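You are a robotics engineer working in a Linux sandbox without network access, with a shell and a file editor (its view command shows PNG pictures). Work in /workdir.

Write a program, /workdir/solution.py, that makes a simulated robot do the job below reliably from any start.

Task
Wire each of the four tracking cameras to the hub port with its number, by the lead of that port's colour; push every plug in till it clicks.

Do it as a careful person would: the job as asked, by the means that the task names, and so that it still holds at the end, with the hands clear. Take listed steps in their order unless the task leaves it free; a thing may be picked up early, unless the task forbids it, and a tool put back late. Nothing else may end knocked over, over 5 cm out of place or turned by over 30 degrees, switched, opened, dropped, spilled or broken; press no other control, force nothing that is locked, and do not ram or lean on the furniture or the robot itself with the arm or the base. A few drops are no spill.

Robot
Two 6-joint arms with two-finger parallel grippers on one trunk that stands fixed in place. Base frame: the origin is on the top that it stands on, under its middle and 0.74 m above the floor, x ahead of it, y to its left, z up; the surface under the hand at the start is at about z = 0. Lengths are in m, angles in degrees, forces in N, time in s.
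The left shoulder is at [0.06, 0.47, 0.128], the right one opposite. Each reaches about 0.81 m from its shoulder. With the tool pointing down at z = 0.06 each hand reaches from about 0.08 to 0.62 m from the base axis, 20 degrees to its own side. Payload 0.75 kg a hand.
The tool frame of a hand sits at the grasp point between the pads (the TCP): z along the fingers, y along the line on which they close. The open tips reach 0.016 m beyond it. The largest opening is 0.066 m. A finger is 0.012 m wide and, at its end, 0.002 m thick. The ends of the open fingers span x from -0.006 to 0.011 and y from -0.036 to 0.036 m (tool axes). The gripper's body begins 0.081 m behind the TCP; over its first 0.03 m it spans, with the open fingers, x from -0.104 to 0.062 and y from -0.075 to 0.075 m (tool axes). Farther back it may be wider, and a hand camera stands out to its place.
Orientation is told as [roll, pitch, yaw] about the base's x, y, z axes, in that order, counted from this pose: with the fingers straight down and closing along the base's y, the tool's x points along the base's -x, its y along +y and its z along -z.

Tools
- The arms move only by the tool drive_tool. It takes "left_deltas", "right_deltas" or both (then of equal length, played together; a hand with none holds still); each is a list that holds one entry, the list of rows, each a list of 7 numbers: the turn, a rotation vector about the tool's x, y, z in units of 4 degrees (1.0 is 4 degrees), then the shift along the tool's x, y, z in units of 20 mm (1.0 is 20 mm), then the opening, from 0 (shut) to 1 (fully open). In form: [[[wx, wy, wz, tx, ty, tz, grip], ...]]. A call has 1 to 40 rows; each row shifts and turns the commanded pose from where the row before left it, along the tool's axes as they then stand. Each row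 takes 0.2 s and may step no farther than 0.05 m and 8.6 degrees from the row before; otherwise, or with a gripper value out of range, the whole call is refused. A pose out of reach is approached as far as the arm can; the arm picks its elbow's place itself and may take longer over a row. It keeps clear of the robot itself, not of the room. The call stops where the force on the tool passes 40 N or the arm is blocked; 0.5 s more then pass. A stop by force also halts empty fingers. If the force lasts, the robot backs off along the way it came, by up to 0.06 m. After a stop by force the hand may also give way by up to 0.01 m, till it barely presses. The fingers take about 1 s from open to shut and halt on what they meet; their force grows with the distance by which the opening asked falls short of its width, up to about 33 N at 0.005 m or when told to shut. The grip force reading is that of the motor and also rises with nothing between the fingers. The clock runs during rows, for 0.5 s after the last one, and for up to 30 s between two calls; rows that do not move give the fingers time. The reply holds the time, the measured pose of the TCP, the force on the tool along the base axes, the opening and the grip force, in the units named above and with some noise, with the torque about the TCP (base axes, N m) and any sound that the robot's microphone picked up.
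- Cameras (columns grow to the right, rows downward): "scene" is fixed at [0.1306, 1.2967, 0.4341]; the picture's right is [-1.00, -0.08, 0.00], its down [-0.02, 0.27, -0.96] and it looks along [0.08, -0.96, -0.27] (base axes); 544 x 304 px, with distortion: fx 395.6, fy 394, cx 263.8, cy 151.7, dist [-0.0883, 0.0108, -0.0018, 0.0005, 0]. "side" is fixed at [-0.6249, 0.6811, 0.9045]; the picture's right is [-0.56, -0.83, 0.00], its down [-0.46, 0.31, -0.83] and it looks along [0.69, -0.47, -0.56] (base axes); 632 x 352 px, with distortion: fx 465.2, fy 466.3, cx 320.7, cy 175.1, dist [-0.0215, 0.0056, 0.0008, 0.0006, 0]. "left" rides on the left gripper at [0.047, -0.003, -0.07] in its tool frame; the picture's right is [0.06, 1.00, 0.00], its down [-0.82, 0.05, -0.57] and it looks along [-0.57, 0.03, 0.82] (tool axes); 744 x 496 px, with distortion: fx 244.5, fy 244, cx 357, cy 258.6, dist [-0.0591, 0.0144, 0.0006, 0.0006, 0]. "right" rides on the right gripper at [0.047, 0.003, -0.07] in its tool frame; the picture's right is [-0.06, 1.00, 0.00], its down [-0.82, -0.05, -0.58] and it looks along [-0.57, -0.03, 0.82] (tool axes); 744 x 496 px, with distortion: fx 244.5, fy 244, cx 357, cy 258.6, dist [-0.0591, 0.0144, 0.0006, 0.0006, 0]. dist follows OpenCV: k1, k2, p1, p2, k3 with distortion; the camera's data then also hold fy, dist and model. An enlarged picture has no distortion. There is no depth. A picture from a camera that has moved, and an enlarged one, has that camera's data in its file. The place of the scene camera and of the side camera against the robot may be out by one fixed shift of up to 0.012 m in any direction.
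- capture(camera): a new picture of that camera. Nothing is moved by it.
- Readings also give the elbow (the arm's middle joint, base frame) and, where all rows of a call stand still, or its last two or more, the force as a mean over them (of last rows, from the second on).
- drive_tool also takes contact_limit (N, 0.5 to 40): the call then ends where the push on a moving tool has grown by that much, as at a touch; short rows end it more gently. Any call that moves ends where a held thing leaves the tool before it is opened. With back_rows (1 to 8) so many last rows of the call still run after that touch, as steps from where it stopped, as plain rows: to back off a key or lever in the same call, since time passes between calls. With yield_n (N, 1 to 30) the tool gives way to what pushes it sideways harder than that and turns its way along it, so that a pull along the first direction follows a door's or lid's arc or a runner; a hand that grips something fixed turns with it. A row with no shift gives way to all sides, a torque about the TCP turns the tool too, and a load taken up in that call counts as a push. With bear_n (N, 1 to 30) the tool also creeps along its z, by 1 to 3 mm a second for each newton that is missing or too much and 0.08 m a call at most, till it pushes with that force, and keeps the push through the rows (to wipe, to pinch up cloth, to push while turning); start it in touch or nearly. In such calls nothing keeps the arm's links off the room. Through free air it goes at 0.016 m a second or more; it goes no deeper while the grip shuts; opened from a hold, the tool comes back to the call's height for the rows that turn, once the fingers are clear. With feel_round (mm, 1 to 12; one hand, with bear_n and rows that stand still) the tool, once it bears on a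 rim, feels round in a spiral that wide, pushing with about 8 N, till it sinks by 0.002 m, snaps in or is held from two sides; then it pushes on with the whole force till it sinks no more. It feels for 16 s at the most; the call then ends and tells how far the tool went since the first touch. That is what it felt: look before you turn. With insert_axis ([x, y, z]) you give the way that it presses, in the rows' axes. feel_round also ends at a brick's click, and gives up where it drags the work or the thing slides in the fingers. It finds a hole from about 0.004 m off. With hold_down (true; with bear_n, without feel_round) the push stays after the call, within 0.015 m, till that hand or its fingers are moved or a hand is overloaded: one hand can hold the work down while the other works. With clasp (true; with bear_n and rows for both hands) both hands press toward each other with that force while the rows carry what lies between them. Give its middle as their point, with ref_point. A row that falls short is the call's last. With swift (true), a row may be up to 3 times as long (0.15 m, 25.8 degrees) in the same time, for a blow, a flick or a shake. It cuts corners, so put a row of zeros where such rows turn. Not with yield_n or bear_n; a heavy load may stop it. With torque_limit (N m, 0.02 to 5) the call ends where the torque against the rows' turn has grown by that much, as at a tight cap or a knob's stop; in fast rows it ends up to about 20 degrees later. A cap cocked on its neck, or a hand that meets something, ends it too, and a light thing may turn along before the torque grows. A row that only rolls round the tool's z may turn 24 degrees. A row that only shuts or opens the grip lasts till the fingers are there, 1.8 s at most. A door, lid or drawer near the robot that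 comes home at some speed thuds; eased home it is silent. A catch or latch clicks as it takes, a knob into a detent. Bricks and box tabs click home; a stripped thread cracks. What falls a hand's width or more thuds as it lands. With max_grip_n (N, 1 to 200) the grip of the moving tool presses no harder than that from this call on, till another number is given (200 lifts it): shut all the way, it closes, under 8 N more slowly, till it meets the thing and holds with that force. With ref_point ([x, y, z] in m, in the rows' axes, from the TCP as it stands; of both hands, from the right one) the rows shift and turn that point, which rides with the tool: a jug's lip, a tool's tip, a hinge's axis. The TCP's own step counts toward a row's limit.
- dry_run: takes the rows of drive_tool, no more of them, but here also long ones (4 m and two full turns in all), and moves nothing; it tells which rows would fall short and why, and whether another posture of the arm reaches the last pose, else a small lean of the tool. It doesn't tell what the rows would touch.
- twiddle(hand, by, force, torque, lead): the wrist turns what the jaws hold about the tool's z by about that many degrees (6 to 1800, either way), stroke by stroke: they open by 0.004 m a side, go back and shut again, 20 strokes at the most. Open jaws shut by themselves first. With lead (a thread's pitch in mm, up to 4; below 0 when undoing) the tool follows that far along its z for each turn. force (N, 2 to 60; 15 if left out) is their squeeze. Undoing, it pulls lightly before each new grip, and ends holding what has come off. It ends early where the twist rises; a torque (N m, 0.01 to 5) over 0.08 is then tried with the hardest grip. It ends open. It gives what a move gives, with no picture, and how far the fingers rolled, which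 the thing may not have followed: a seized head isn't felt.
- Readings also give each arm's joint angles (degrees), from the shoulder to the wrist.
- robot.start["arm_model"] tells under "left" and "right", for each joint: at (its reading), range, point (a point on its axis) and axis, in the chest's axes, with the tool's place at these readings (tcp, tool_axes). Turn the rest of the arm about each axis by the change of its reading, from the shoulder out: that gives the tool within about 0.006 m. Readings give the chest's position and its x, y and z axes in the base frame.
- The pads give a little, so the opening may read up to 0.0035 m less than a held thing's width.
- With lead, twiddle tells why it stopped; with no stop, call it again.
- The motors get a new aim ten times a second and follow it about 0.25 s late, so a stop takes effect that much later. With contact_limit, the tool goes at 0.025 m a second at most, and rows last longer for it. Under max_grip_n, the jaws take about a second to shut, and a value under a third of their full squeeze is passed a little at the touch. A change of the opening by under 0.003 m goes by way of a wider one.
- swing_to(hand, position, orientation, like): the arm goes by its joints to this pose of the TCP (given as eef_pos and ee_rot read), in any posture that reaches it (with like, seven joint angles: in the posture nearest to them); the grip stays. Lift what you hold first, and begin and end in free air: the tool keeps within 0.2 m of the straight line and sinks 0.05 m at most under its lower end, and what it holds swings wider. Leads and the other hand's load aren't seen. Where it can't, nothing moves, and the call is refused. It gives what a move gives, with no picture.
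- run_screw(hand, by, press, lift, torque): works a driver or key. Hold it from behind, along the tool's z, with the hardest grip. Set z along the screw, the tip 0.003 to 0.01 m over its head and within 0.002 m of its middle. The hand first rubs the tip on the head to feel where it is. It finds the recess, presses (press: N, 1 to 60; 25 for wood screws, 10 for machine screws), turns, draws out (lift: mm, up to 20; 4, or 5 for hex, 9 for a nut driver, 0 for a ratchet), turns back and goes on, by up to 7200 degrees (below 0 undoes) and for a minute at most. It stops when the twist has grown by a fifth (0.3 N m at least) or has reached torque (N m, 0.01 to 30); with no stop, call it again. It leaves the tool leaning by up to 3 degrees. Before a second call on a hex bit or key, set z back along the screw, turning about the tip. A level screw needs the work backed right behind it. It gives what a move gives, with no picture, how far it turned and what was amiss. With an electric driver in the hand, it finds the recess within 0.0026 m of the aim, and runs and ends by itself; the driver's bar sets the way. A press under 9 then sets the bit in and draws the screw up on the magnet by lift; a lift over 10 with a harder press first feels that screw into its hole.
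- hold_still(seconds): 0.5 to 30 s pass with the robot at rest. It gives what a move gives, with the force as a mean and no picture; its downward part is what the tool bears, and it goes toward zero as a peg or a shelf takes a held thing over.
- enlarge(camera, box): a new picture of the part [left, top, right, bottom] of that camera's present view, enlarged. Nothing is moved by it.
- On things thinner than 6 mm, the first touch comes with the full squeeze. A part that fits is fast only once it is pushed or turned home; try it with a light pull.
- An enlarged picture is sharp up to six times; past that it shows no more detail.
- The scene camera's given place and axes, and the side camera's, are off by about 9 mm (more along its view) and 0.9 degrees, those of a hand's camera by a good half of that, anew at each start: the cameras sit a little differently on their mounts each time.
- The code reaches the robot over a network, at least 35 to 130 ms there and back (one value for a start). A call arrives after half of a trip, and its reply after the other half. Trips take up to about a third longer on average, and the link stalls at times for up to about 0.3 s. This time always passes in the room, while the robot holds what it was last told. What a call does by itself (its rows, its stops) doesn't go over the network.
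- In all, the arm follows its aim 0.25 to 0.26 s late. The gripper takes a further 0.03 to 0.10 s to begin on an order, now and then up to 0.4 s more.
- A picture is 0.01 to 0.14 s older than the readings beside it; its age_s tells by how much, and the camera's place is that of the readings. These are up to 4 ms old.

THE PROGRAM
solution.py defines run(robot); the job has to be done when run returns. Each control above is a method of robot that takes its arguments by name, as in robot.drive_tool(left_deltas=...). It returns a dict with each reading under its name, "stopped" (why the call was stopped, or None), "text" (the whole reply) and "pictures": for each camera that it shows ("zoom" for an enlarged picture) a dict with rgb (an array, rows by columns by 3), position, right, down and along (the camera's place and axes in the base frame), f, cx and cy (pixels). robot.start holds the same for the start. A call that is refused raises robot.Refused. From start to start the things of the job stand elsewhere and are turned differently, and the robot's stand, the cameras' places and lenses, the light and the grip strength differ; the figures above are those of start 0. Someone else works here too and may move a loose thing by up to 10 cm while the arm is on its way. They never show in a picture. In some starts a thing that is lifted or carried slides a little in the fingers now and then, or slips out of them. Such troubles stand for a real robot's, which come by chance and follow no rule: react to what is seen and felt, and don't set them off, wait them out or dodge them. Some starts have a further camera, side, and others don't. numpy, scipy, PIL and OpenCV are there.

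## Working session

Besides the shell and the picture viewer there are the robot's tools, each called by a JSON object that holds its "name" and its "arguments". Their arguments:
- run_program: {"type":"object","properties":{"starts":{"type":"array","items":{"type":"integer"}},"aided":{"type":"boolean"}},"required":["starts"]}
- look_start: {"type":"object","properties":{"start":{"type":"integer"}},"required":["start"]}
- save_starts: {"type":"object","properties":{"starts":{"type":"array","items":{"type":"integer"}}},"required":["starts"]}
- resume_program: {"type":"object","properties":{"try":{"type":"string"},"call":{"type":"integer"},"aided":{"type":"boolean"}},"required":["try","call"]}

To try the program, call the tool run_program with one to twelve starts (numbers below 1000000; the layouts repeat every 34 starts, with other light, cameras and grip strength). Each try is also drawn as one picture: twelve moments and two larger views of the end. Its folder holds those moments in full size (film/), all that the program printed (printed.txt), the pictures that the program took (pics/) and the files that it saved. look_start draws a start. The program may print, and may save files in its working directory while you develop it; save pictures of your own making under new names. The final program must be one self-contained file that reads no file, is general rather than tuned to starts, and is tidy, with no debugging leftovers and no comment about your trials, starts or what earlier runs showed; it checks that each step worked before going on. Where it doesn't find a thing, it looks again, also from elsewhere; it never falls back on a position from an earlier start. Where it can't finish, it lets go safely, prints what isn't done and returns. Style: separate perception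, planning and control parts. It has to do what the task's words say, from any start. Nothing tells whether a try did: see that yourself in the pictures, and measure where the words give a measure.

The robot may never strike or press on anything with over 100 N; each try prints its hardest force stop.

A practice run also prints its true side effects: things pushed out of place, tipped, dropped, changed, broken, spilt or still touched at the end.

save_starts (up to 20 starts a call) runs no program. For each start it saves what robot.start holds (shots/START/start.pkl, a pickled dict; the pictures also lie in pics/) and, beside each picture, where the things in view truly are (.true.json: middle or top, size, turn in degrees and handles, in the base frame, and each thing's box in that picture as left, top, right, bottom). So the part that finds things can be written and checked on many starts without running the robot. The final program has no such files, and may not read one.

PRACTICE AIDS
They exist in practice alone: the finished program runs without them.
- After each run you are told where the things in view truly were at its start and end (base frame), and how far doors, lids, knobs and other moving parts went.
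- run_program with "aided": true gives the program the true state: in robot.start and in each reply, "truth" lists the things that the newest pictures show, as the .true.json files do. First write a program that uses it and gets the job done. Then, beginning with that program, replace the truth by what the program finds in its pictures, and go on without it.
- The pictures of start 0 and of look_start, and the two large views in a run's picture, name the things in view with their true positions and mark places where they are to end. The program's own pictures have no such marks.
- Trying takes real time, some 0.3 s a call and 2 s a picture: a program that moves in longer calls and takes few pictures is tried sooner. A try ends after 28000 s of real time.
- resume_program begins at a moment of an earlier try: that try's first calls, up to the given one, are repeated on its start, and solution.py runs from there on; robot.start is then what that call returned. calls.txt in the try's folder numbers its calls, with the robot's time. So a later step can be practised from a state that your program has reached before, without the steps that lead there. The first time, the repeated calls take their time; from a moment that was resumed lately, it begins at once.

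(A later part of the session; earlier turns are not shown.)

{"name": "run_program", "arguments": {"starts": [100,101,102,103,104,105,106,107,108,109]}}

```text
start 100: the program ran to its end; ended at 586 s after 430 calls; force stops 0; side effects: none; picture: runs/041_start100/film.png
truly, at the start (base frame, m): blue lead middle [0.312, -0.187, 0.003]; blue plug middle [0.29, 0.133, 0.008], turned 2.0 degrees; blue plug middle [0.31, -0.507, 0.008], turned 180.0 degrees; red lead middle [0.217, -0.11, 0.003]; red plug middle [0.198, 0.211, 0.008], turned 4.0 degrees; red plug middle [0.238, -0.431, 0.008], turned -176.0 degrees; green lead middle [0.254, 0.073, 0.003]; green plug middle [0.216, 0.392, 0.008], turned 8.0 degrees; green plug middle [0.278, -0.249, 0.008], turned 180.0 degrees; yellow lead middle [0.355, 0.034, 0.003]; yellow plug middle [0.301, 0.351, 0.008], turned 9.0 degrees; yellow plug middle [0.406, -0.283, 0.008], turned -171.0 degrees
truly, at the end (base frame, m): blue lead middle [0.33, -0.179, 0.016]; blue plug middle [0.411, -0.105, 0.035], turned -91.0 degrees; blue plug middle [0.411, -0.245, 0.034], turned -89.0 degrees; red lead middle [0.284, 0.042, 0.017]; red plug middle [0.411, 0.185, 0.034], turned -90.0 degrees; red plug middle [0.411, 0.045, 0.034], turned -89.0 degrees; green lead middle [0.282, 0.099, 0.015]; green plug middle [0.411, 0.315, 0.034], turned -90.0 degrees; green plug middle [0.411, -0.055, 0.034], turned -88.0 degrees; yellow lead middle [0.304, -0.175, 0.02]; yellow plug middle [0.411, -0.005, 0.034], turned -91.0 degrees; yellow plug middle [0.411, -0.375, 0.034], turned -90.0 degrees

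start 101: the program ran to its end; ended at 532 s after 391 calls; force stops 0; side effects: none; picture: runs/041_start101/film.png
truly, at the start (base frame, m): blue lead middle [0.21, -0.066, 0.003]; blue plug middle [0.189, 0.253, 0.008], turned 6.0 degrees; blue plug middle [0.195, -0.384, 0.008], turned 175.0 degrees; red lead middle [0.252, 0.148, 0.004]; red plug middle [0.283, 0.467, 0.008], turned -4.0 degrees; red plug middle [0.202, -0.168, 0.008], turned 172.0 degrees; green lead middle [0.382, -0.015, 0.003]; green plug middle [0.389, 0.301, 0.008], turned -8.0 degrees; green plug middle [0.369, -0.334, 0.008], turned 178.0 degrees; yellow lead middle [0.353, -0.095, 0.004]; yellow plug middle [0.41, 0.22, 0.008], turned -20.0 degrees; yellow plug middle [0.318, -0.415, 0.008], turned 173.0 degrees
truly, at the end (base frame, m): blue lead middle [0.283, -0.05, 0.018]; blue plug middle [0.411, -0.055, 0.034], turned -90.0 degrees; blue plug middle [0.411, -0.195, 0.034], turned -90.0 degrees; red lead middle [0.25, 0.169, 0.014]; red plug middle [0.412, 0.235, 0.034], turned -90.0 degrees; red plug middle [0.411, 0.095, 0.035], turned -89.0 degrees; green lead middle [0.273, 0.177, 0.011]; green plug middle [0.411, 0.365, 0.034], turned -90.0 degrees; green plug middle [0.411, -0.005, 0.034], turned -90.0 degrees; yellow lead middle [0.268, -0.135, 0.012]; yellow plug middle [0.411, 0.045, 0.034], turned -90.0 degrees; yellow plug middle [0.412, -0.325, 0.034], turned -90.0 degrees

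start 102: the program ran to its end; ended at 479 s after 368 calls; force stops 0; side effects: none; picture: runs/041_start102/film.png
truly, at the start (base frame, m): blue lead middle [0.161, -0.041, 0.003]; blue plug middle [0.189, 0.279, 0.008], turned -3.0 degrees; blue plug middle [0.127, -0.361, 0.008], turned 174.0 degrees; red lead middle [0.22, 0.048, 0.003]; red plug middle [0.201, 0.369, 0.008], turned 14.0 degrees; red plug middle [0.228, -0.274, 0.008], turned -178.0 degrees; green lead middle [0.314, 0.147, 0.003]; green plug middle [0.339, 0.467, 0.008], turned -4.0 degrees; green plug middle [0.291, -0.175, 0.008], turned 176.0 degrees; yellow lead middle [0.328, -0.023, 0.003]; yellow plug middle [0.355, 0.298, 0.008], turned -5.0 degrees; yellow plug middle [0.299, -0.343, 0.008], turned 175.0 degrees
truly, at the end (base frame, m): blue lead middle [0.253, -0.046, 0.014]; blue plug middle [0.411, -0.005, 0.035], turned -91.0 degrees; blue plug middle [0.411, -0.145, 0.034], turned -90.0 degrees; red lead middle [0.277, 0.152, 0.015]; red plug middle [0.411, 0.285, 0.034], turned -90.0 degrees; red plug middle [0.411, 0.145, 0.034], turned -90.0 degrees; green lead middle [0.284, 0.198, 0.013]; green plug middle [0.411, 0.415, 0.034], turned -90.0 degrees; green plug middle [0.411, 0.045, 0.034], turned -90.0 degrees; yellow lead middle [0.268, -0.086, 0.011]; yellow plug middle [0.411, 0.095, 0.034], turned -90.0 degrees; yellow plug middle [0.412, -0.275, 0.034], turned -90.0 degrees

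start 103: the program ran to its end; ended at 688 s after 561 calls; force stops 0; side effects: none; picture: runs/041_start103/film.png
truly, at the start (base frame, m): blue lead middle [0.194, -0.16, 0.005]; blue plug middle [0.191, 0.158, 0.008], turned -10.0 degrees; blue plug middle [0.243, -0.477, 0.008], turned -169.0 degrees; red lead middle [0.149, -0.022, 0.003]; red plug middle [0.124, 0.296, 0.008], turned 3.0 degrees; red plug middle [0.166, -0.34, 0.008], turned -177.0 degrees; green lead middle [0.3, 0.088, 0.003]; green plug middle [0.293, 0.409, 0.008], turned 1.0 degrees; green plug middle [0.309, -0.233, 0.008], turned -179.0 degrees; yellow lead middle [0.359, -0.059, 0.003]; yellow plug middle [0.366, 0.263, 0.008], turned -1.0 degrees; yellow plug middle [0.351, -0.38, 0.008], turned 179.0 degrees
truly, at the end (base frame, m): blue lead middle [0.197, -0.18, 0.015]; blue plug middle [0.361, -0.105, 0.035], turned -90.0 degrees; blue plug middle [0.361, -0.245, 0.034], turned -90.0 degrees; red lead middle [0.199, 0.112, 0.014]; red plug middle [0.361, 0.185, 0.033], turned -90.0 degrees; red plug middle [0.361, 0.045, 0.035], turned -90.0 degrees; green lead middle [0.221, 0.141, 0.012]; green plug middle [0.361, 0.315, 0.034], turned -91.0 degrees; green plug middle [0.361, -0.055, 0.034], turned -90.0 degrees; yellow lead middle [0.218, -0.187, 0.013]; yellow plug middle [0.361, -0.005, 0.034], turned -90.0 degrees; yellow plug middle [0.361, -0.375, 0.034], turned -90.0 degrees

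start 104: the program ran to its end; ended at 565 s after 425 calls; force stops 3, the hardest at 40 N; side effects: none; picture: runs/041_start104/film.png
truly, at the start (base frame, m): blue lead middle [0.208, -0.077, 0.003]; blue plug middle [0.144, 0.238, 0.008], turned 11.0 degrees; blue plug middle [0.272, -0.393, 0.008], turned -169.0 degrees; red lead middle [0.256, -0.085, 0.003]; red plug middle [0.199, 0.232, 0.008], turned 10.0 degrees; red plug middle [0.314, -0.401, 0.008], turned -170.0 degrees; green lead middle [0.395, 0.04, 0.003]; green plug middle [0.384, 0.36, 0.008], turned 0.0 degrees; green plug middle [0.463, -0.272, 0.008], turned -165.0 degrees; yellow lead middle [0.418, -0.055, 0.004]; yellow plug middle [0.411, 0.26, 0.008], turned 11.0 degrees; yellow plug middle [0.418, -0.371, 0.008], turned -176.0 degrees
truly, at the end (base frame, m): blue lead middle [0.297, -0.182, 0.015]; blue plug middle [0.461, -0.105, 0.035], turned -90.0 degrees; blue plug middle [0.461, -0.245, 0.034], turned -90.0 degrees; red lead middle [0.3, 0.126, 0.014]; red plug middle [0.461, 0.185, 0.034], turned -91.0 degrees; red plug middle [0.461, 0.045, 0.035], turned -90.0 degrees; green lead middle [0.326, 0.118, 0.013]; green plug middle [0.461, 0.315, 0.034], turned -90.0 degrees; green plug middle [0.461, -0.055, 0.034], turned -90.0 degrees; yellow lead middle [0.318, -0.185, 0.013]; yellow plug middle [0.461, -0.005, 0.034], turned -90.0 degrees; yellow plug middle [0.461, -0.375, 0.034], turned -90.0 degrees

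start 105: the program ran to its end; ended at 592 s after 464 calls; force stops 0; side effects: none; picture: runs/041_start105/film.png
truly, at the start (base frame, m): blue lead middle [0.05, 0.012, 0.003]; blue plug middle [0.0, 0.329, 0.008], turned 9.0 degrees; blue plug middle [0.099, -0.306, 0.008], turned -171.0 degrees; red lead middle [0.124, 0.011, 0.003]; red plug middle [0.107, 0.332, 0.008], turned 3.0 degrees; red plug middle [0.144, -0.309, 0.008], turned -177.0 degrees; green lead middle [0.271, 0.135, 0.003]; green plug middle [0.241, 0.454, 0.008], turned 6.0 degrees; green plug middle [0.304, -0.186, 0.008], turned -174.0 degrees; yellow lead middle [0.245, -0.066, 0.003]; yellow plug middle [0.22, 0.253, 0.008], turned 9.0 degrees; yellow plug middle [0.243, -0.387, 0.008], turned 179.0 degrees
truly, at the end (base frame, m): blue lead middle [0.146, -0.076, 0.014]; blue plug middle [0.311, -0.005, 0.035], turned -91.0 degrees; blue plug middle [0.311, -0.145, 0.034], turned -90.0 degrees; red lead middle [0.161, 0.181, 0.014]; red plug middle [0.311, 0.285, 0.034], turned -90.0 degrees; red plug middle [0.311, 0.145, 0.034], turned -89.0 degrees; green lead middle [0.18, 0.208, 0.012]; green plug middle [0.311, 0.415, 0.034], turned -90.0 degrees; green plug middle [0.311, 0.045, 0.034], turned -90.0 degrees; yellow lead middle [0.168, -0.088, 0.012]; yellow plug middle [0.311, 0.095, 0.034], turned -90.0 degrees; yellow plug middle [0.311, -0.275, 0.034], turned -90.0 degrees

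start 106: the program ran to its end; ended at 509 s after 378 calls; force stops 0; side effects: none; picture: runs/041_start106/film.png
truly, at the start (base frame, m): blue lead middle [0.211, -0.051, 0.003]; blue plug middle [0.186, 0.269, 0.008], turned 4.0 degrees; blue plug middle [0.236, -0.372, 0.008], turned -176.0 degrees; red lead middle [0.263, 0.129, 0.003]; red plug middle [0.279, 0.45, 0.008], turned -3.0 degrees; red plug middle [0.25, -0.192, 0.008], turned 177.0 degrees; green lead middle [0.369, 0.141, 0.003]; green plug middle [0.331, 0.46, 0.008], turned 9.0 degrees; green plug middle [0.408, -0.179, 0.008], turned -173.0 degrees; yellow lead middle [0.327, 0.017, 0.003]; yellow plug middle [0.3, 0.336, 0.008], turned 12.0 degrees; yellow plug middle [0.331, -0.304, 0.008], turned -180.0 degrees
truly, at the end (base frame, m): blue lead middle [0.268, -0.068, 0.013]; blue plug middle [0.411, -0.055, 0.034], turned -90.0 degrees; blue plug middle [0.411, -0.195, 0.034], turned -90.0 degrees; red lead middle [0.255, 0.142, 0.014]; red plug middle [0.411, 0.235, 0.034], turned -90.0 degrees; red plug middle [0.411, 0.094, 0.034], turned -87.0 degrees; green lead middle [0.27, 0.192, 0.012]; green plug middle [0.412, 0.365, 0.034], turned -90.0 degrees; green plug middle [0.411, -0.005, 0.034], turned -90.0 degrees; yellow lead middle [0.29, -0.098, 0.013]; yellow plug middle [0.411, 0.045, 0.034], turned -91.0 degrees; yellow plug middle [0.411, -0.325, 0.034], turned -90.0 degrees

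start 107: the program ran to its end; ended at 720 s after 496 calls; force stops 1, the hardest at 40 N; side effects: none; picture: runs/041_start107/film.png
truly, at the start (base frame, m): blue lead middle [0.282, -0.133, 0.004]; blue plug middle [0.286, 0.184, 0.008], turned 5.0 degrees; blue plug middle [0.273, -0.453, 0.008], turned 178.0 degrees; red lead middle [0.199, 0.01, 0.003]; red plug middle [0.203, 0.332, 0.008], turned -1.0 degrees; red plug middle [0.197, -0.311, 0.008], turned 179.0 degrees; green lead middle [0.315, 0.16, 0.005]; green plug middle [0.321, 0.479, 0.008], turned 0.0 degrees; green plug middle [0.363, -0.151, 0.008], turned -156.0 degrees; yellow lead middle [0.351, -0.059, 0.003]; yellow plug middle [0.389, 0.26, 0.008], turned -7.0 degrees; yellow plug middle [0.312, -0.378, 0.008], turned 173.0 degrees
truly, at the end (base frame, m): blue lead middle [0.25, -0.121, 0.018]; blue plug middle [0.411, -0.055, 0.035], turned -91.0 degrees; blue plug middle [0.412, -0.195, 0.034], turned 90.0 degrees; red lead middle [0.25, 0.161, 0.013]; red plug middle [0.411, 0.235, 0.034], turned -90.0 degrees; red plug middle [0.411, 0.095, 0.034], turned -90.0 degrees; green lead middle [0.29, 0.148, 0.011]; green plug middle [0.411, 0.365, 0.034], turned -90.0 degrees; green plug middle [0.411, -0.005, 0.034], turned -88.0 degrees; yellow lead middle [0.271, -0.136, 0.012]; yellow plug middle [0.411, 0.045, 0.034], turned -90.0 degrees; yellow plug middle [0.411, -0.325, 0.034], turned -90.0 degrees

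start 108: the program ran to its end; ended at 550 s after 394 calls; force stops 0; side effects: none; picture: runs/041_start108/film.png
truly, at the start (base frame, m): blue lead middle [0.252, -0.047, 0.003]; blue plug middle [0.24, 0.274, 0.008], turned 2.0 degrees; blue plug middle [0.264, -0.368, 0.008], turned -178.0 degrees; red lead middle [0.379, 0.22, 0.004]; red plug middle [0.407, 0.54, 0.008], turned -5.0 degrees; red plug middle [0.38, -0.097, 0.008], turned -172.0 degrees; green lead middle [0.343, -0.036, 0.003]; green plug middle [0.341, 0.282, 0.008], turned -4.0 degrees; green plug middle [0.352, -0.356, 0.008], turned -178.0 degrees; yellow lead middle [0.408, 0.101, 0.003]; yellow plug middle [0.447, 0.421, 0.008], turned -7.0 degrees; yellow plug middle [0.366, -0.217, 0.008], turned 169.0 degrees
truly, at the end (base frame, m): blue lead middle [0.297, -0.08, 0.014]; blue plug middle [0.461, -0.005, 0.034], turned -90.0 degrees; blue plug middle [0.461, -0.145, 0.034], turned -90.0 degrees; red lead middle [0.365, 0.184, 0.022]; red plug middle [0.461, 0.285, 0.034], turned -90.0 degrees; red plug middle [0.461, 0.144, 0.033], turned -89.0 degrees; green lead middle [0.319, 0.231, 0.013]; green plug middle [0.461, 0.415, 0.034], turned -90.0 degrees; green plug middle [0.462, 0.045, 0.034], turned -90.0 degrees; yellow lead middle [0.318, -0.085, 0.014]; yellow plug middle [0.461, 0.095, 0.034], turned -90.0 degrees; yellow plug middle [0.461, -0.275, 0.034], turned -90.0 degrees

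start 109: the program ran to its end; ended at 559 s after 443 calls; force stops 2, the hardest at 40 N; side effects: none; picture: runs/041_start109/film.png
truly, at the start (base frame, m): blue lead middle [0.172, 0.009, 0.003]; blue plug middle [0.171, 0.33, 0.008], turned 0.0 degrees; blue plug middle [0.172, -0.313, 0.008], turned -180.0 degrees; red lead middle [0.35, 0.163, 0.003]; red plug middle [0.34, 0.484, 0.008], turned 2.0 degrees; red plug middle [0.362, -0.158, 0.008], turned -178.0 degrees; green lead middle [0.261, -0.018, 0.003]; green plug middle [0.252, 0.303, 0.008], turned 2.0 degrees; green plug middle [0.271, -0.34, 0.008], turned -178.0 degrees; yellow lead middle [0.387, 0.068, 0.003]; yellow plug middle [0.383, 0.39, 0.008], turned 1.0 degrees; yellow plug middle [0.389, -0.253, 0.008], turned -179.0 degrees
truly, at the end (base frame, m): blue lead middle [0.247, -0.131, 0.014]; blue plug middle [0.411, -0.055, 0.034], turned -90.0 degrees; blue plug middle [0.411, -0.195, 0.034], turned -90.0 degrees; red lead middle [0.252, 0.179, 0.013]; red plug middle [0.411, 0.235, 0.034], turned -90.0 degrees; red plug middle [0.411, 0.095, 0.034], turned -90.0 degrees; green lead middle [0.269, 0.174, 0.014]; green plug middle [0.411, 0.365, 0.034], turned -90.0 degrees; green plug middle [0.411, -0.005, 0.034], turned -90.0 degrees; yellow lead middle [0.29, -0.101, 0.013]; yellow plug middle [0.411, 0.045, 0.034], turned -91.0 degrees; yellow plug middle [0.411, -0.325, 0.034], turned -90.0 degrees
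```

```bash
cd /workdir && cp solution.py solution_041.py; ls runs/041_start107; head -3 runs/041_start107/calls.txt; for d in runs/041_start*; do echo $d printed=$(wc -c < $d/printed.txt) $(cat $d/*.txt $d/*.json 2>/dev/null | grep -o -i -E 'thud|pop\b|left the tool|crack' | sort | uniq -c | tr '\n' ' '); done
```

```text
calls.txt
film
film.png
pics
printed.txt
solution.py
1 1.7 s swing_to
2 3.5 s swing_to
3 4.5 s drive_tool
runs/041_start100 printed=0
runs/041_start101 printed=0
runs/041_start102 printed=0
runs/041_start103 printed=0
runs/041_start104 printed=0
runs/041_start105 printed=0
runs/041_start106 printed=0
runs/041_start107 printed=0
runs/041_start108 printed=0
runs/041_start109 printed=0
```

View /workdir/runs/041_start107/film.png

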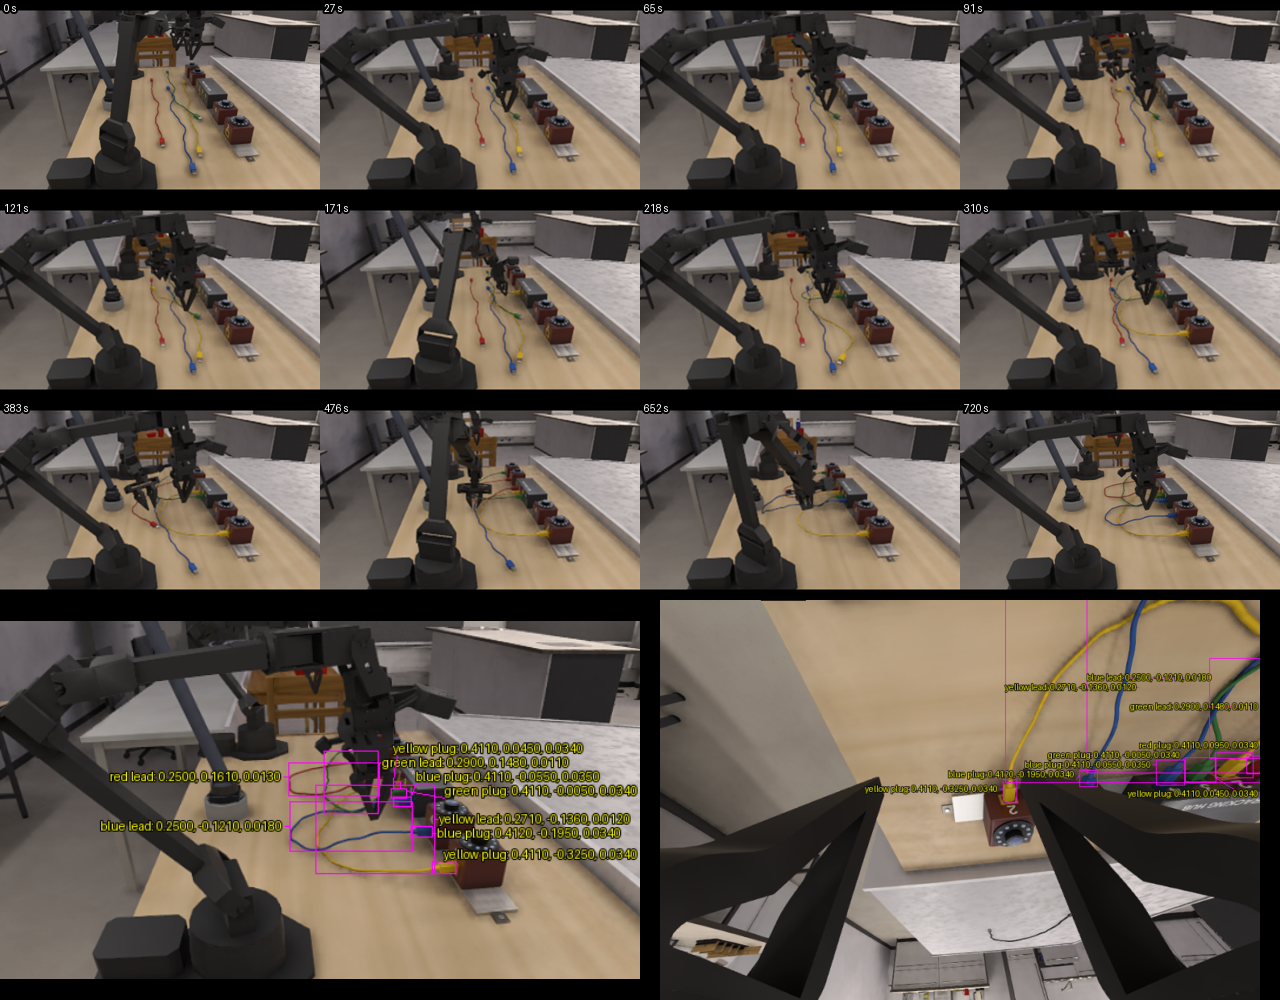

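{"name": "run_program", "arguments": {"starts": [110,111,112,113,114,115,116,117,118,119,120,121]}}

```text
start 110: the program ran to its end; ended at 561 s after 433 calls; force stops 1, the hardest at 40 N; side effects: none; picture: runs/042_start110/film.png
truly, at the start (base frame, m): blue lead middle [0.183, 0.092, 0.003]; blue plug middle [0.207, 0.412, 0.008], turned -4.0 degrees; blue plug middle [0.158, -0.229, 0.008], turned 176.0 degrees; red lead middle [0.396, 0.16, 0.003]; red plug middle [0.38, 0.482, 0.008], turned 3.0 degrees; red plug middle [0.416, -0.16, 0.008], turned -177.0 degrees; green lead middle [0.445, -0.05, 0.003]; green plug middle [0.431, 0.271, 0.008], turned 7.0 degrees; green plug middle [0.453, -0.372, 0.008], turned -178.0 degrees; yellow lead middle [0.417, 0.027, 0.003]; yellow plug middle [0.411, 0.349, 0.008], turned 1.0 degrees; yellow plug middle [0.424, -0.294, 0.008], turned -180.0 degrees
truly, at the end (base frame, m): blue lead middle [0.297, -0.131, 0.014]; blue plug middle [0.461, -0.055, 0.034], turned -90.0 degrees; blue plug middle [0.461, -0.195, 0.034], turned -90.0 degrees; red lead middle [0.302, 0.16, 0.015]; red plug middle [0.461, 0.235, 0.035], turned -91.0 degrees; red plug middle [0.461, 0.095, 0.034], turned -89.0 degrees; green lead middle [0.322, 0.172, 0.012]; green plug middle [0.461, 0.365, 0.034], turned -90.0 degrees; green plug middle [0.461, -0.005, 0.034], turned -90.0 degrees; yellow lead middle [0.329, -0.111, 0.014]; yellow plug middle [0.461, 0.046, 0.034], turned -93.0 degrees; yellow plug middle [0.461, -0.325, 0.034], turned -90.0 degrees

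start 111: the program ran to its end; ended at 495 s after 413 calls; force stops 1, the hardest at 40 N; side effects: none; picture: runs/042_start111/film.png
truly, at the start (base frame, m): blue lead middle [0.151, 0.037, 0.003]; blue plug middle [0.165, 0.359, 0.008], turned -2.0 degrees; blue plug middle [0.137, -0.284, 0.008], turned 178.0 degrees; red lead middle [0.284, 0.109, 0.004]; red plug middle [0.228, 0.424, 0.008], turned 13.0 degrees; red plug middle [0.363, -0.195, 0.008], turned -152.0 degrees; green lead middle [0.268, -0.054, 0.004]; green plug middle [0.294, 0.265, 0.008], turned -7.0 degrees; green plug middle [0.249, -0.375, 0.008], turned 176.0 degrees; yellow lead middle [0.322, 0.054, 0.003]; yellow plug middle [0.315, 0.371, 0.008], turned 5.0 degrees; yellow plug middle [0.33, -0.262, 0.008], turned -165.0 degrees
truly, at the end (base frame, m): blue lead middle [0.247, -0.13, 0.014]; blue plug middle [0.411, -0.055, 0.034], turned -90.0 degrees; blue plug middle [0.411, -0.195, 0.034], turned -90.0 degrees; red lead middle [0.256, 0.147, 0.014]; red plug middle [0.411, 0.235, 0.034], turned -90.0 degrees; red plug middle [0.411, 0.095, 0.034], turned -90.0 degrees; green lead middle [0.27, 0.178, 0.013]; green plug middle [0.411, 0.365, 0.034], turned -90.0 degrees; green plug middle [0.411, -0.005, 0.034], turned -90.0 degrees; yellow lead middle [0.273, -0.135, 0.012]; yellow plug middle [0.411, 0.045, 0.034], turned -90.0 degrees; yellow plug middle [0.411, -0.325, 0.034], turned -90.0 degrees

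start 112: the program ran to its end; ended at 558 s after 417 calls; force stops 0; side effects: none; picture: runs/042_start112/film.png
truly, at the start (base frame, m): blue lead middle [0.133, -0.004, 0.003]; blue plug middle [0.104, 0.316, 0.008], turned 5.0 degrees; blue plug middle [0.161, -0.325, 0.008], turned -175.0 degrees; red lead middle [0.219, -0.059, 0.004]; red plug middle [0.149, 0.251, 0.008], turned 9.0 degrees; red plug middle [0.25, -0.373, 0.008], turned 177.0 degrees; green lead middle [0.243, 0.045, 0.003]; green plug middle [0.273, 0.363, 0.008], turned -6.0 degrees; green plug middle [0.203, -0.273, 0.008], turned 178.0 degrees; yellow lead middle [0.353, -0.097, 0.003]; yellow plug middle [0.368, 0.224, 0.008], turned -3.0 degrees; yellow plug middle [0.337, -0.418, 0.008], turned 177.0 degrees
truly, at the end (base frame, m): blue lead middle [0.251, -0.098, 0.014]; blue plug middle [0.411, -0.055, 0.034], turned -90.0 degrees; blue plug middle [0.411, -0.195, 0.034], turned -90.0 degrees; red lead middle [0.252, 0.187, 0.014]; red plug middle [0.411, 0.235, 0.034], turned -90.0 degrees; red plug middle [0.411, 0.095, 0.035], turned -91.0 degrees; green lead middle [0.27, 0.172, 0.013]; green plug middle [0.412, 0.365, 0.034], turned -90.0 degrees; green plug middle [0.411, -0.005, 0.034], turned -90.0 degrees; yellow lead middle [0.268, -0.139, 0.012]; yellow plug middle [0.411, 0.045, 0.034], turned -90.0 degrees; yellow plug middle [0.412, -0.325, 0.034], turned -90.0 degrees

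start 113: the program ran to its end; ended at 625 s after 475 calls; force stops 3, the hardest at 40 N; side effects: none; picture: runs/042_start113/film.png
truly, at the start (base frame, m): blue lead middle [0.311, 0.075, 0.004]; blue plug middle [0.334, 0.395, 0.008], turned -3.0 degrees; blue plug middle [0.252, -0.239, 0.008], turned 160.0 degrees; red lead middle [0.283, -0.116, 0.003]; red plug middle [0.249, 0.199, 0.008], turned -1.0 degrees; red plug middle [0.327, -0.431, 0.008], turned -173.0 degrees; green lead middle [0.414, 0.094, 0.004]; green plug middle [0.427, 0.411, 0.008], turned 2.0 degrees; green plug middle [0.362, -0.22, 0.008], turned 171.0 degrees; yellow lead middle [0.435, -0.084, 0.003]; yellow plug middle [0.403, 0.226, 0.008], turned 20.0 degrees; yellow plug middle [0.427, -0.401, 0.008], turned -176.0 degrees
truly, at the end (base frame, m): blue lead middle [0.297, -0.181, 0.014]; blue plug middle [0.461, -0.105, 0.035], turned -90.0 degrees; blue plug middle [0.461, -0.245, 0.034], turned -90.0 degrees; red lead middle [0.373, 0.015, 0.028]; red plug middle [0.461, 0.185, 0.034], turned -90.0 degrees; red plug middle [0.461, 0.045, 0.034], turned -90.0 degrees; green lead middle [0.367, 0.117, 0.012]; green plug middle [0.461, 0.315, 0.034], turned -90.0 degrees; green plug middle [0.461, -0.055, 0.034], turned -90.0 degrees; yellow lead middle [0.318, -0.189, 0.012]; yellow plug middle [0.461, -0.005, 0.034], turned -90.0 degrees; yellow plug middle [0.461, -0.375, 0.034], turned -90.0 degrees

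start 114: the program ran to its end; ended at 535 s after 383 calls; force stops 1, the hardest at 40 N; side effects: none; picture: runs/042_start114/film.png
truly, at the start (base frame, m): blue lead middle [0.13, -0.035, 0.003]; blue plug middle [0.112, 0.286, 0.008], turned 3.0 degrees; blue plug middle [0.149, -0.356, 0.008], turned -177.0 degrees; red lead middle [0.307, 0.126, 0.003]; red plug middle [0.319, 0.447, 0.008], turned -2.0 degrees; red plug middle [0.3, -0.195, 0.008], turned 178.0 degrees; green lead middle [0.258, 0.02, 0.003]; green plug middle [0.253, 0.341, 0.008], turned 1.0 degrees; green plug middle [0.266, -0.302, 0.008], turned -179.0 degrees; yellow lead middle [0.358, -0.06, 0.003]; yellow plug middle [0.316, 0.259, 0.01], turned 11.0 degrees; yellow plug middle [0.396, -0.379, 0.008], turned -169.0 degrees
truly, at the end (base frame, m): blue lead middle [0.267, -0.07, 0.013]; blue plug middle [0.411, -0.055, 0.034], turned -90.0 degrees; blue plug middle [0.411, -0.195, 0.034], turned -90.0 degrees; red lead middle [0.255, 0.141, 0.014]; red plug middle [0.411, 0.235, 0.034], turned -90.0 degrees; red plug middle [0.411, 0.094, 0.035], turned -89.0 degrees; green lead middle [0.269, 0.188, 0.012]; green plug middle [0.411, 0.365, 0.034], turned -90.0 degrees; green plug middle [0.411, -0.005, 0.034], turned -90.0 degrees; yellow lead middle [0.287, -0.099, 0.014]; yellow plug middle [0.411, 0.045, 0.034], turned -91.0 degrees; yellow plug middle [0.411, -0.325, 0.034], turned -90.0 degrees

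start 115: the program ran to its end; ended at 546 s after 400 calls; force stops 2, the hardest at 40 N; side effects: none; picture: runs/042_start115/film.png
truly, at the start (base frame, m): blue lead middle [0.213, -0.076, 0.004]; blue plug middle [0.186, 0.236, 0.008], turned -1.0 degrees; blue plug middle [0.234, -0.387, 0.008], turned 167.0 degrees; red lead middle [0.23, -0.027, 0.003]; red plug middle [0.272, 0.291, 0.008], turned -7.0 degrees; red plug middle [0.19, -0.345, 0.008], turned 174.0 degrees; green lead middle [0.401, 0.149, 0.003]; green plug middle [0.364, 0.468, 0.008], turned 8.0 degrees; green plug middle [0.404, -0.172, 0.008], turned 171.0 degrees; yellow lead middle [0.464, -0.089, 0.003]; yellow plug middle [0.45, 0.232, 0.008], turned 1.0 degrees; yellow plug middle [0.469, -0.411, 0.008], turned -178.0 degrees
truly, at the end (base frame, m): blue lead middle [0.297, -0.112, 0.013]; blue plug middle [0.461, -0.054, 0.034], turned -91.0 degrees; blue plug middle [0.461, -0.195, 0.034], turned -90.0 degrees; red lead middle [0.356, 0.076, 0.02]; red plug middle [0.461, 0.235, 0.034], turned -90.0 degrees; red plug middle [0.461, 0.094, 0.034], turned -89.0 degrees; green lead middle [0.319, 0.182, 0.012]; green plug middle [0.461, 0.365, 0.034], turned -90.0 degrees; green plug middle [0.461, -0.004, 0.034], turned -92.0 degrees; yellow lead middle [0.321, -0.154, 0.011]; yellow plug middle [0.461, 0.045, 0.034], turned -90.0 degrees; yellow plug middle [0.461, -0.325, 0.034], turned -90.0 degrees

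start 116: the program ran to its end; ended at 542 s after 421 calls; force stops 0; side effects: none; picture: runs/042_start116/film.png
truly, at the start (base frame, m): blue lead middle [0.128, 0.024, 0.003]; blue plug middle [0.072, 0.341, 0.008], turned 10.0 degrees; blue plug middle [0.184, -0.292, 0.008], turned -170.0 degrees; red lead middle [0.187, -0.048, 0.003]; red plug middle [0.15, 0.271, 0.008], turned 7.0 degrees; red plug middle [0.227, -0.367, 0.008], turned -173.0 degrees; green lead middle [0.25, 0.018, 0.003]; green plug middle [0.23, 0.339, 0.008], turned 4.0 degrees; green plug middle [0.271, -0.303, 0.008], turned -176.0 degrees; yellow lead middle [0.329, -0.023, 0.003]; yellow plug middle [0.295, 0.297, 0.008], turned 6.0 degrees; yellow plug middle [0.362, -0.342, 0.008], turned -174.0 degrees
truly, at the end (base frame, m): blue lead middle [0.25, -0.149, 0.015]; blue plug middle [0.411, -0.105, 0.034], turned -90.0 degrees; blue plug middle [0.411, -0.245, 0.034], turned -90.0 degrees; red lead middle [0.25, 0.126, 0.014]; red plug middle [0.411, 0.185, 0.034], turned -90.0 degrees; red plug middle [0.411, 0.045, 0.034], turned -90.0 degrees; green lead middle [0.269, 0.133, 0.012]; green plug middle [0.411, 0.315, 0.034], turned -90.0 degrees; green plug middle [0.411, -0.055, 0.034], turned -90.0 degrees; yellow lead middle [0.267, -0.189, 0.013]; yellow plug middle [0.411, -0.005, 0.034], turned -90.0 degrees; yellow plug middle [0.412, -0.375, 0.034], turned -90.0 degrees

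start 117: the program ran to its end; ended at 907 s after 623 calls; force stops 2, the hardest at 40 N; side effects: none; picture: runs/042_start117/film.png
truly, at the start (base frame, m): blue lead middle [0.26, -0.052, 0.003]; blue plug middle [0.289, 0.261, 0.008], turned -17.0 degrees; blue plug middle [0.242, -0.368, 0.008], turned 173.0 degrees; red lead middle [0.327, 0.147, 0.003]; red plug middle [0.35, 0.466, 0.008], turned -4.0 degrees; red plug middle [0.301, -0.168, 0.008], turned -177.0 degrees; green lead middle [0.358, 0.043, 0.004]; green plug middle [0.266, 0.336, 0.008], turned 5.0 degrees; green plug middle [0.382, -0.266, 0.008], turned 170.0 degrees; yellow lead middle [0.294, 0.024, 0.005]; yellow plug middle [0.317, 0.34, 0.008], turned 5.0 degrees; yellow plug middle [0.333, -0.281, 0.008], turned -149.0 degrees
truly, at the end (base frame, m): blue lead middle [0.247, -0.128, 0.013]; blue plug middle [0.411, -0.055, 0.035], turned -90.0 degrees; blue plug middle [0.411, -0.195, 0.034], turned -90.0 degrees; red lead middle [0.252, 0.156, 0.011]; red plug middle [0.411, 0.235, 0.034], turned -90.0 degrees; red plug middle [0.411, 0.095, 0.034], turned -90.0 degrees; green lead middle [0.359, 0.127, 0.022]; green plug middle [0.411, 0.364, 0.034], turned 93.0 degrees; green plug middle [0.411, -0.005, 0.034], turned -90.0 degrees; yellow lead middle [0.298, -0.095, 0.012]; yellow plug middle [0.411, 0.045, 0.034], turned -91.0 degrees; yellow plug middle [0.411, -0.325, 0.034], turned -90.0 degrees

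start 118: the program ran to its end; ended at 460 s after 371 calls; force stops 2, the hardest at 40 N; side effects: none; picture: runs/042_start118/film.png
truly, at the start (base frame, m): blue lead middle [0.203, 0.066, 0.003]; blue plug middle [0.187, 0.387, 0.008], turned 3.0 degrees; blue plug middle [0.219, -0.255, 0.008], turned -177.0 degrees; red lead middle [0.263, 0.138, 0.003]; red plug middle [0.259, 0.46, 0.008], turned 1.0 degrees; red plug middle [0.27, -0.183, 0.008], turned -179.0 degrees; green lead middle [0.362, 0.171, 0.003]; green plug middle [0.33, 0.491, 0.008], turned 7.0 degrees; green plug middle [0.406, -0.148, 0.008], turned -165.0 degrees; yellow lead middle [0.403, 0.04, 0.003]; yellow plug middle [0.366, 0.36, 0.008], turned 10.0 degrees; yellow plug middle [0.432, -0.281, 0.008], turned -174.0 degrees
truly, at the end (base frame, m): blue lead middle [0.301, -0.047, 0.016]; blue plug middle [0.461, -0.005, 0.034], turned -91.0 degrees; blue plug middle [0.461, -0.145, 0.034], turned -90.0 degrees; red lead middle [0.3, 0.224, 0.014]; red plug middle [0.461, 0.285, 0.034], turned -90.0 degrees; red plug middle [0.461, 0.144, 0.035], turned -89.0 degrees; green lead middle [0.322, 0.224, 0.012]; green plug middle [0.461, 0.415, 0.034], turned -90.0 degrees; green plug middle [0.461, 0.045, 0.034], turned -90.0 degrees; yellow lead middle [0.318, -0.085, 0.013]; yellow plug middle [0.461, 0.095, 0.034], turned -90.0 degrees; yellow plug middle [0.461, -0.275, 0.034], turned -90.0 degrees

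start 119: the program ran to its end; ended at 706 s after 527 calls; force stops 3, the hardest at 40 N; side effects: none; picture: runs/042_start119/film.png
truly, at the start (base frame, m): blue lead middle [0.183, -0.035, 0.003]; blue plug middle [0.217, 0.285, 0.008], turned -6.0 degrees; blue plug middle [0.148, -0.355, 0.008], turned 174.0 degrees; red lead middle [0.304, 0.088, 0.003]; red plug middle [0.258, 0.406, 0.008], turned 8.0 degrees; red plug middle [0.352, -0.23, 0.008], turned -172.0 degrees; green lead middle [0.443, 0.101, 0.003]; green plug middle [0.47, 0.421, 0.008], turned -5.0 degrees; green plug middle [0.419, -0.22, 0.008], turned 175.0 degrees; yellow lead middle [0.392, -0.148, 0.003]; yellow plug middle [0.429, 0.171, 0.008], turned -7.0 degrees; yellow plug middle [0.354, -0.467, 0.008], turned 173.0 degrees
truly, at the end (base frame, m): blue lead middle [0.328, -0.11, 0.018]; blue plug middle [0.461, -0.105, 0.034], turned -90.0 degrees; blue plug middle [0.461, -0.245, 0.034], turned -90.0 degrees; red lead middle [0.332, 0.115, 0.017]; red plug middle [0.461, 0.185, 0.035], turned 89.0 degrees; red plug middle [0.461, 0.044, 0.035], turned -88.0 degrees; green lead middle [0.319, 0.144, 0.014]; green plug middle [0.461, 0.315, 0.034], turned -90.0 degrees; green plug middle [0.461, -0.055, 0.034], turned -91.0 degrees; yellow lead middle [0.321, -0.175, 0.013]; yellow plug middle [0.461, -0.005, 0.034], turned -90.0 degrees; yellow plug middle [0.461, -0.375, 0.034], turned -91.0 degrees

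start 120: the program ran to its end; ended at 499 s after 393 calls; force stops 1, the hardest at 40 N; side effects: none; picture: runs/042_start120/film.png
truly, at the start (base frame, m): blue lead middle [0.299, -0.057, 0.003]; blue plug middle [0.294, 0.265, 0.008], turned 1.0 degrees; blue plug middle [0.304, -0.378, 0.008], turned -179.0 degrees; red lead middle [0.261, 0.169, 0.003]; red plug middle [0.27, 0.491, 0.008], turned -1.0 degrees; red plug middle [0.255, -0.152, 0.008], turned 179.0 degrees; green lead middle [0.455, 0.072, 0.003]; green plug middle [0.465, 0.393, 0.008], turned -2.0 degrees; green plug middle [0.447, -0.25, 0.008], turned 178.0 degrees; yellow lead middle [0.375, 0.051, 0.003]; yellow plug middle [0.346, 0.372, 0.008], turned 5.0 degrees; yellow plug middle [0.404, -0.269, 0.008], turned -175.0 degrees
truly, at the end (base frame, m): blue lead middle [0.298, -0.074, 0.014]; blue plug middle [0.461, -0.005, 0.034], turned -90.0 degrees; blue plug middle [0.461, -0.145, 0.034], turned -89.0 degrees; red lead middle [0.351, 0.128, 0.019]; red plug middle [0.461, 0.285, 0.034], turned -90.0 degrees; red plug middle [0.461, 0.145, 0.034], turned -90.0 degrees; green lead middle [0.32, 0.224, 0.012]; green plug middle [0.461, 0.415, 0.034], turned -90.0 degrees; green plug middle [0.461, 0.045, 0.034], turned -90.0 degrees; yellow lead middle [0.321, -0.088, 0.012]; yellow plug middle [0.461, 0.095, 0.034], turned -90.0 degrees; yellow plug middle [0.461, -0.275, 0.034], turned -90.0 degrees

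start 121: the program ran to its end; ended at 753 s after 578 calls; force stops 2, the hardest at 40 N; side effects: none; picture: runs/042_start121/film.png
truly, at the start (base frame, m): blue lead middle [0.182, -0.049, 0.011]; blue plug middle [0.198, 0.265, 0.009], turned -77.0 degrees; blue plug middle [0.152, -0.361, 0.009], turned -3.0 degrees; red lead middle [0.182, 0.079, 0.003]; red plug middle [0.177, 0.397, 0.008], turned -7.0 degrees; red plug middle [0.184, -0.24, 0.008], turned 174.0 degrees; green lead middle [0.334, 0.17, 0.003]; green plug middle [0.303, 0.487, 0.008], turned 6.0 degrees; green plug middle [0.351, -0.149, 0.008], turned -177.0 degrees; yellow lead middle [0.307, -0.098, 0.004]; yellow plug middle [0.321, 0.223, 0.008], turned 3.0 degrees; yellow plug middle [0.28, -0.417, 0.008], turned 175.0 degrees
truly, at the end (base frame, m): blue lead middle [0.237, -0.043, 0.022]; blue plug middle [0.361, -0.054, 0.034], turned 88.0 degrees; blue plug middle [0.361, -0.195, 0.034], turned 90.0 degrees; red lead middle [0.2, 0.173, 0.015]; red plug middle [0.361, 0.235, 0.034], turned -90.0 degrees; red plug middle [0.361, 0.094, 0.035], turned -89.0 degrees; green lead middle [0.22, 0.185, 0.011]; green plug middle [0.361, 0.365, 0.034], turned -91.0 degrees; green plug middle [0.36, -0.005, 0.034], turned -91.0 degrees; yellow lead middle [0.218, -0.137, 0.013]; yellow plug middle [0.361, 0.045, 0.034], turned -90.0 degrees; yellow plug middle [0.361, -0.325, 0.034], turned -90.0 degrees
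```

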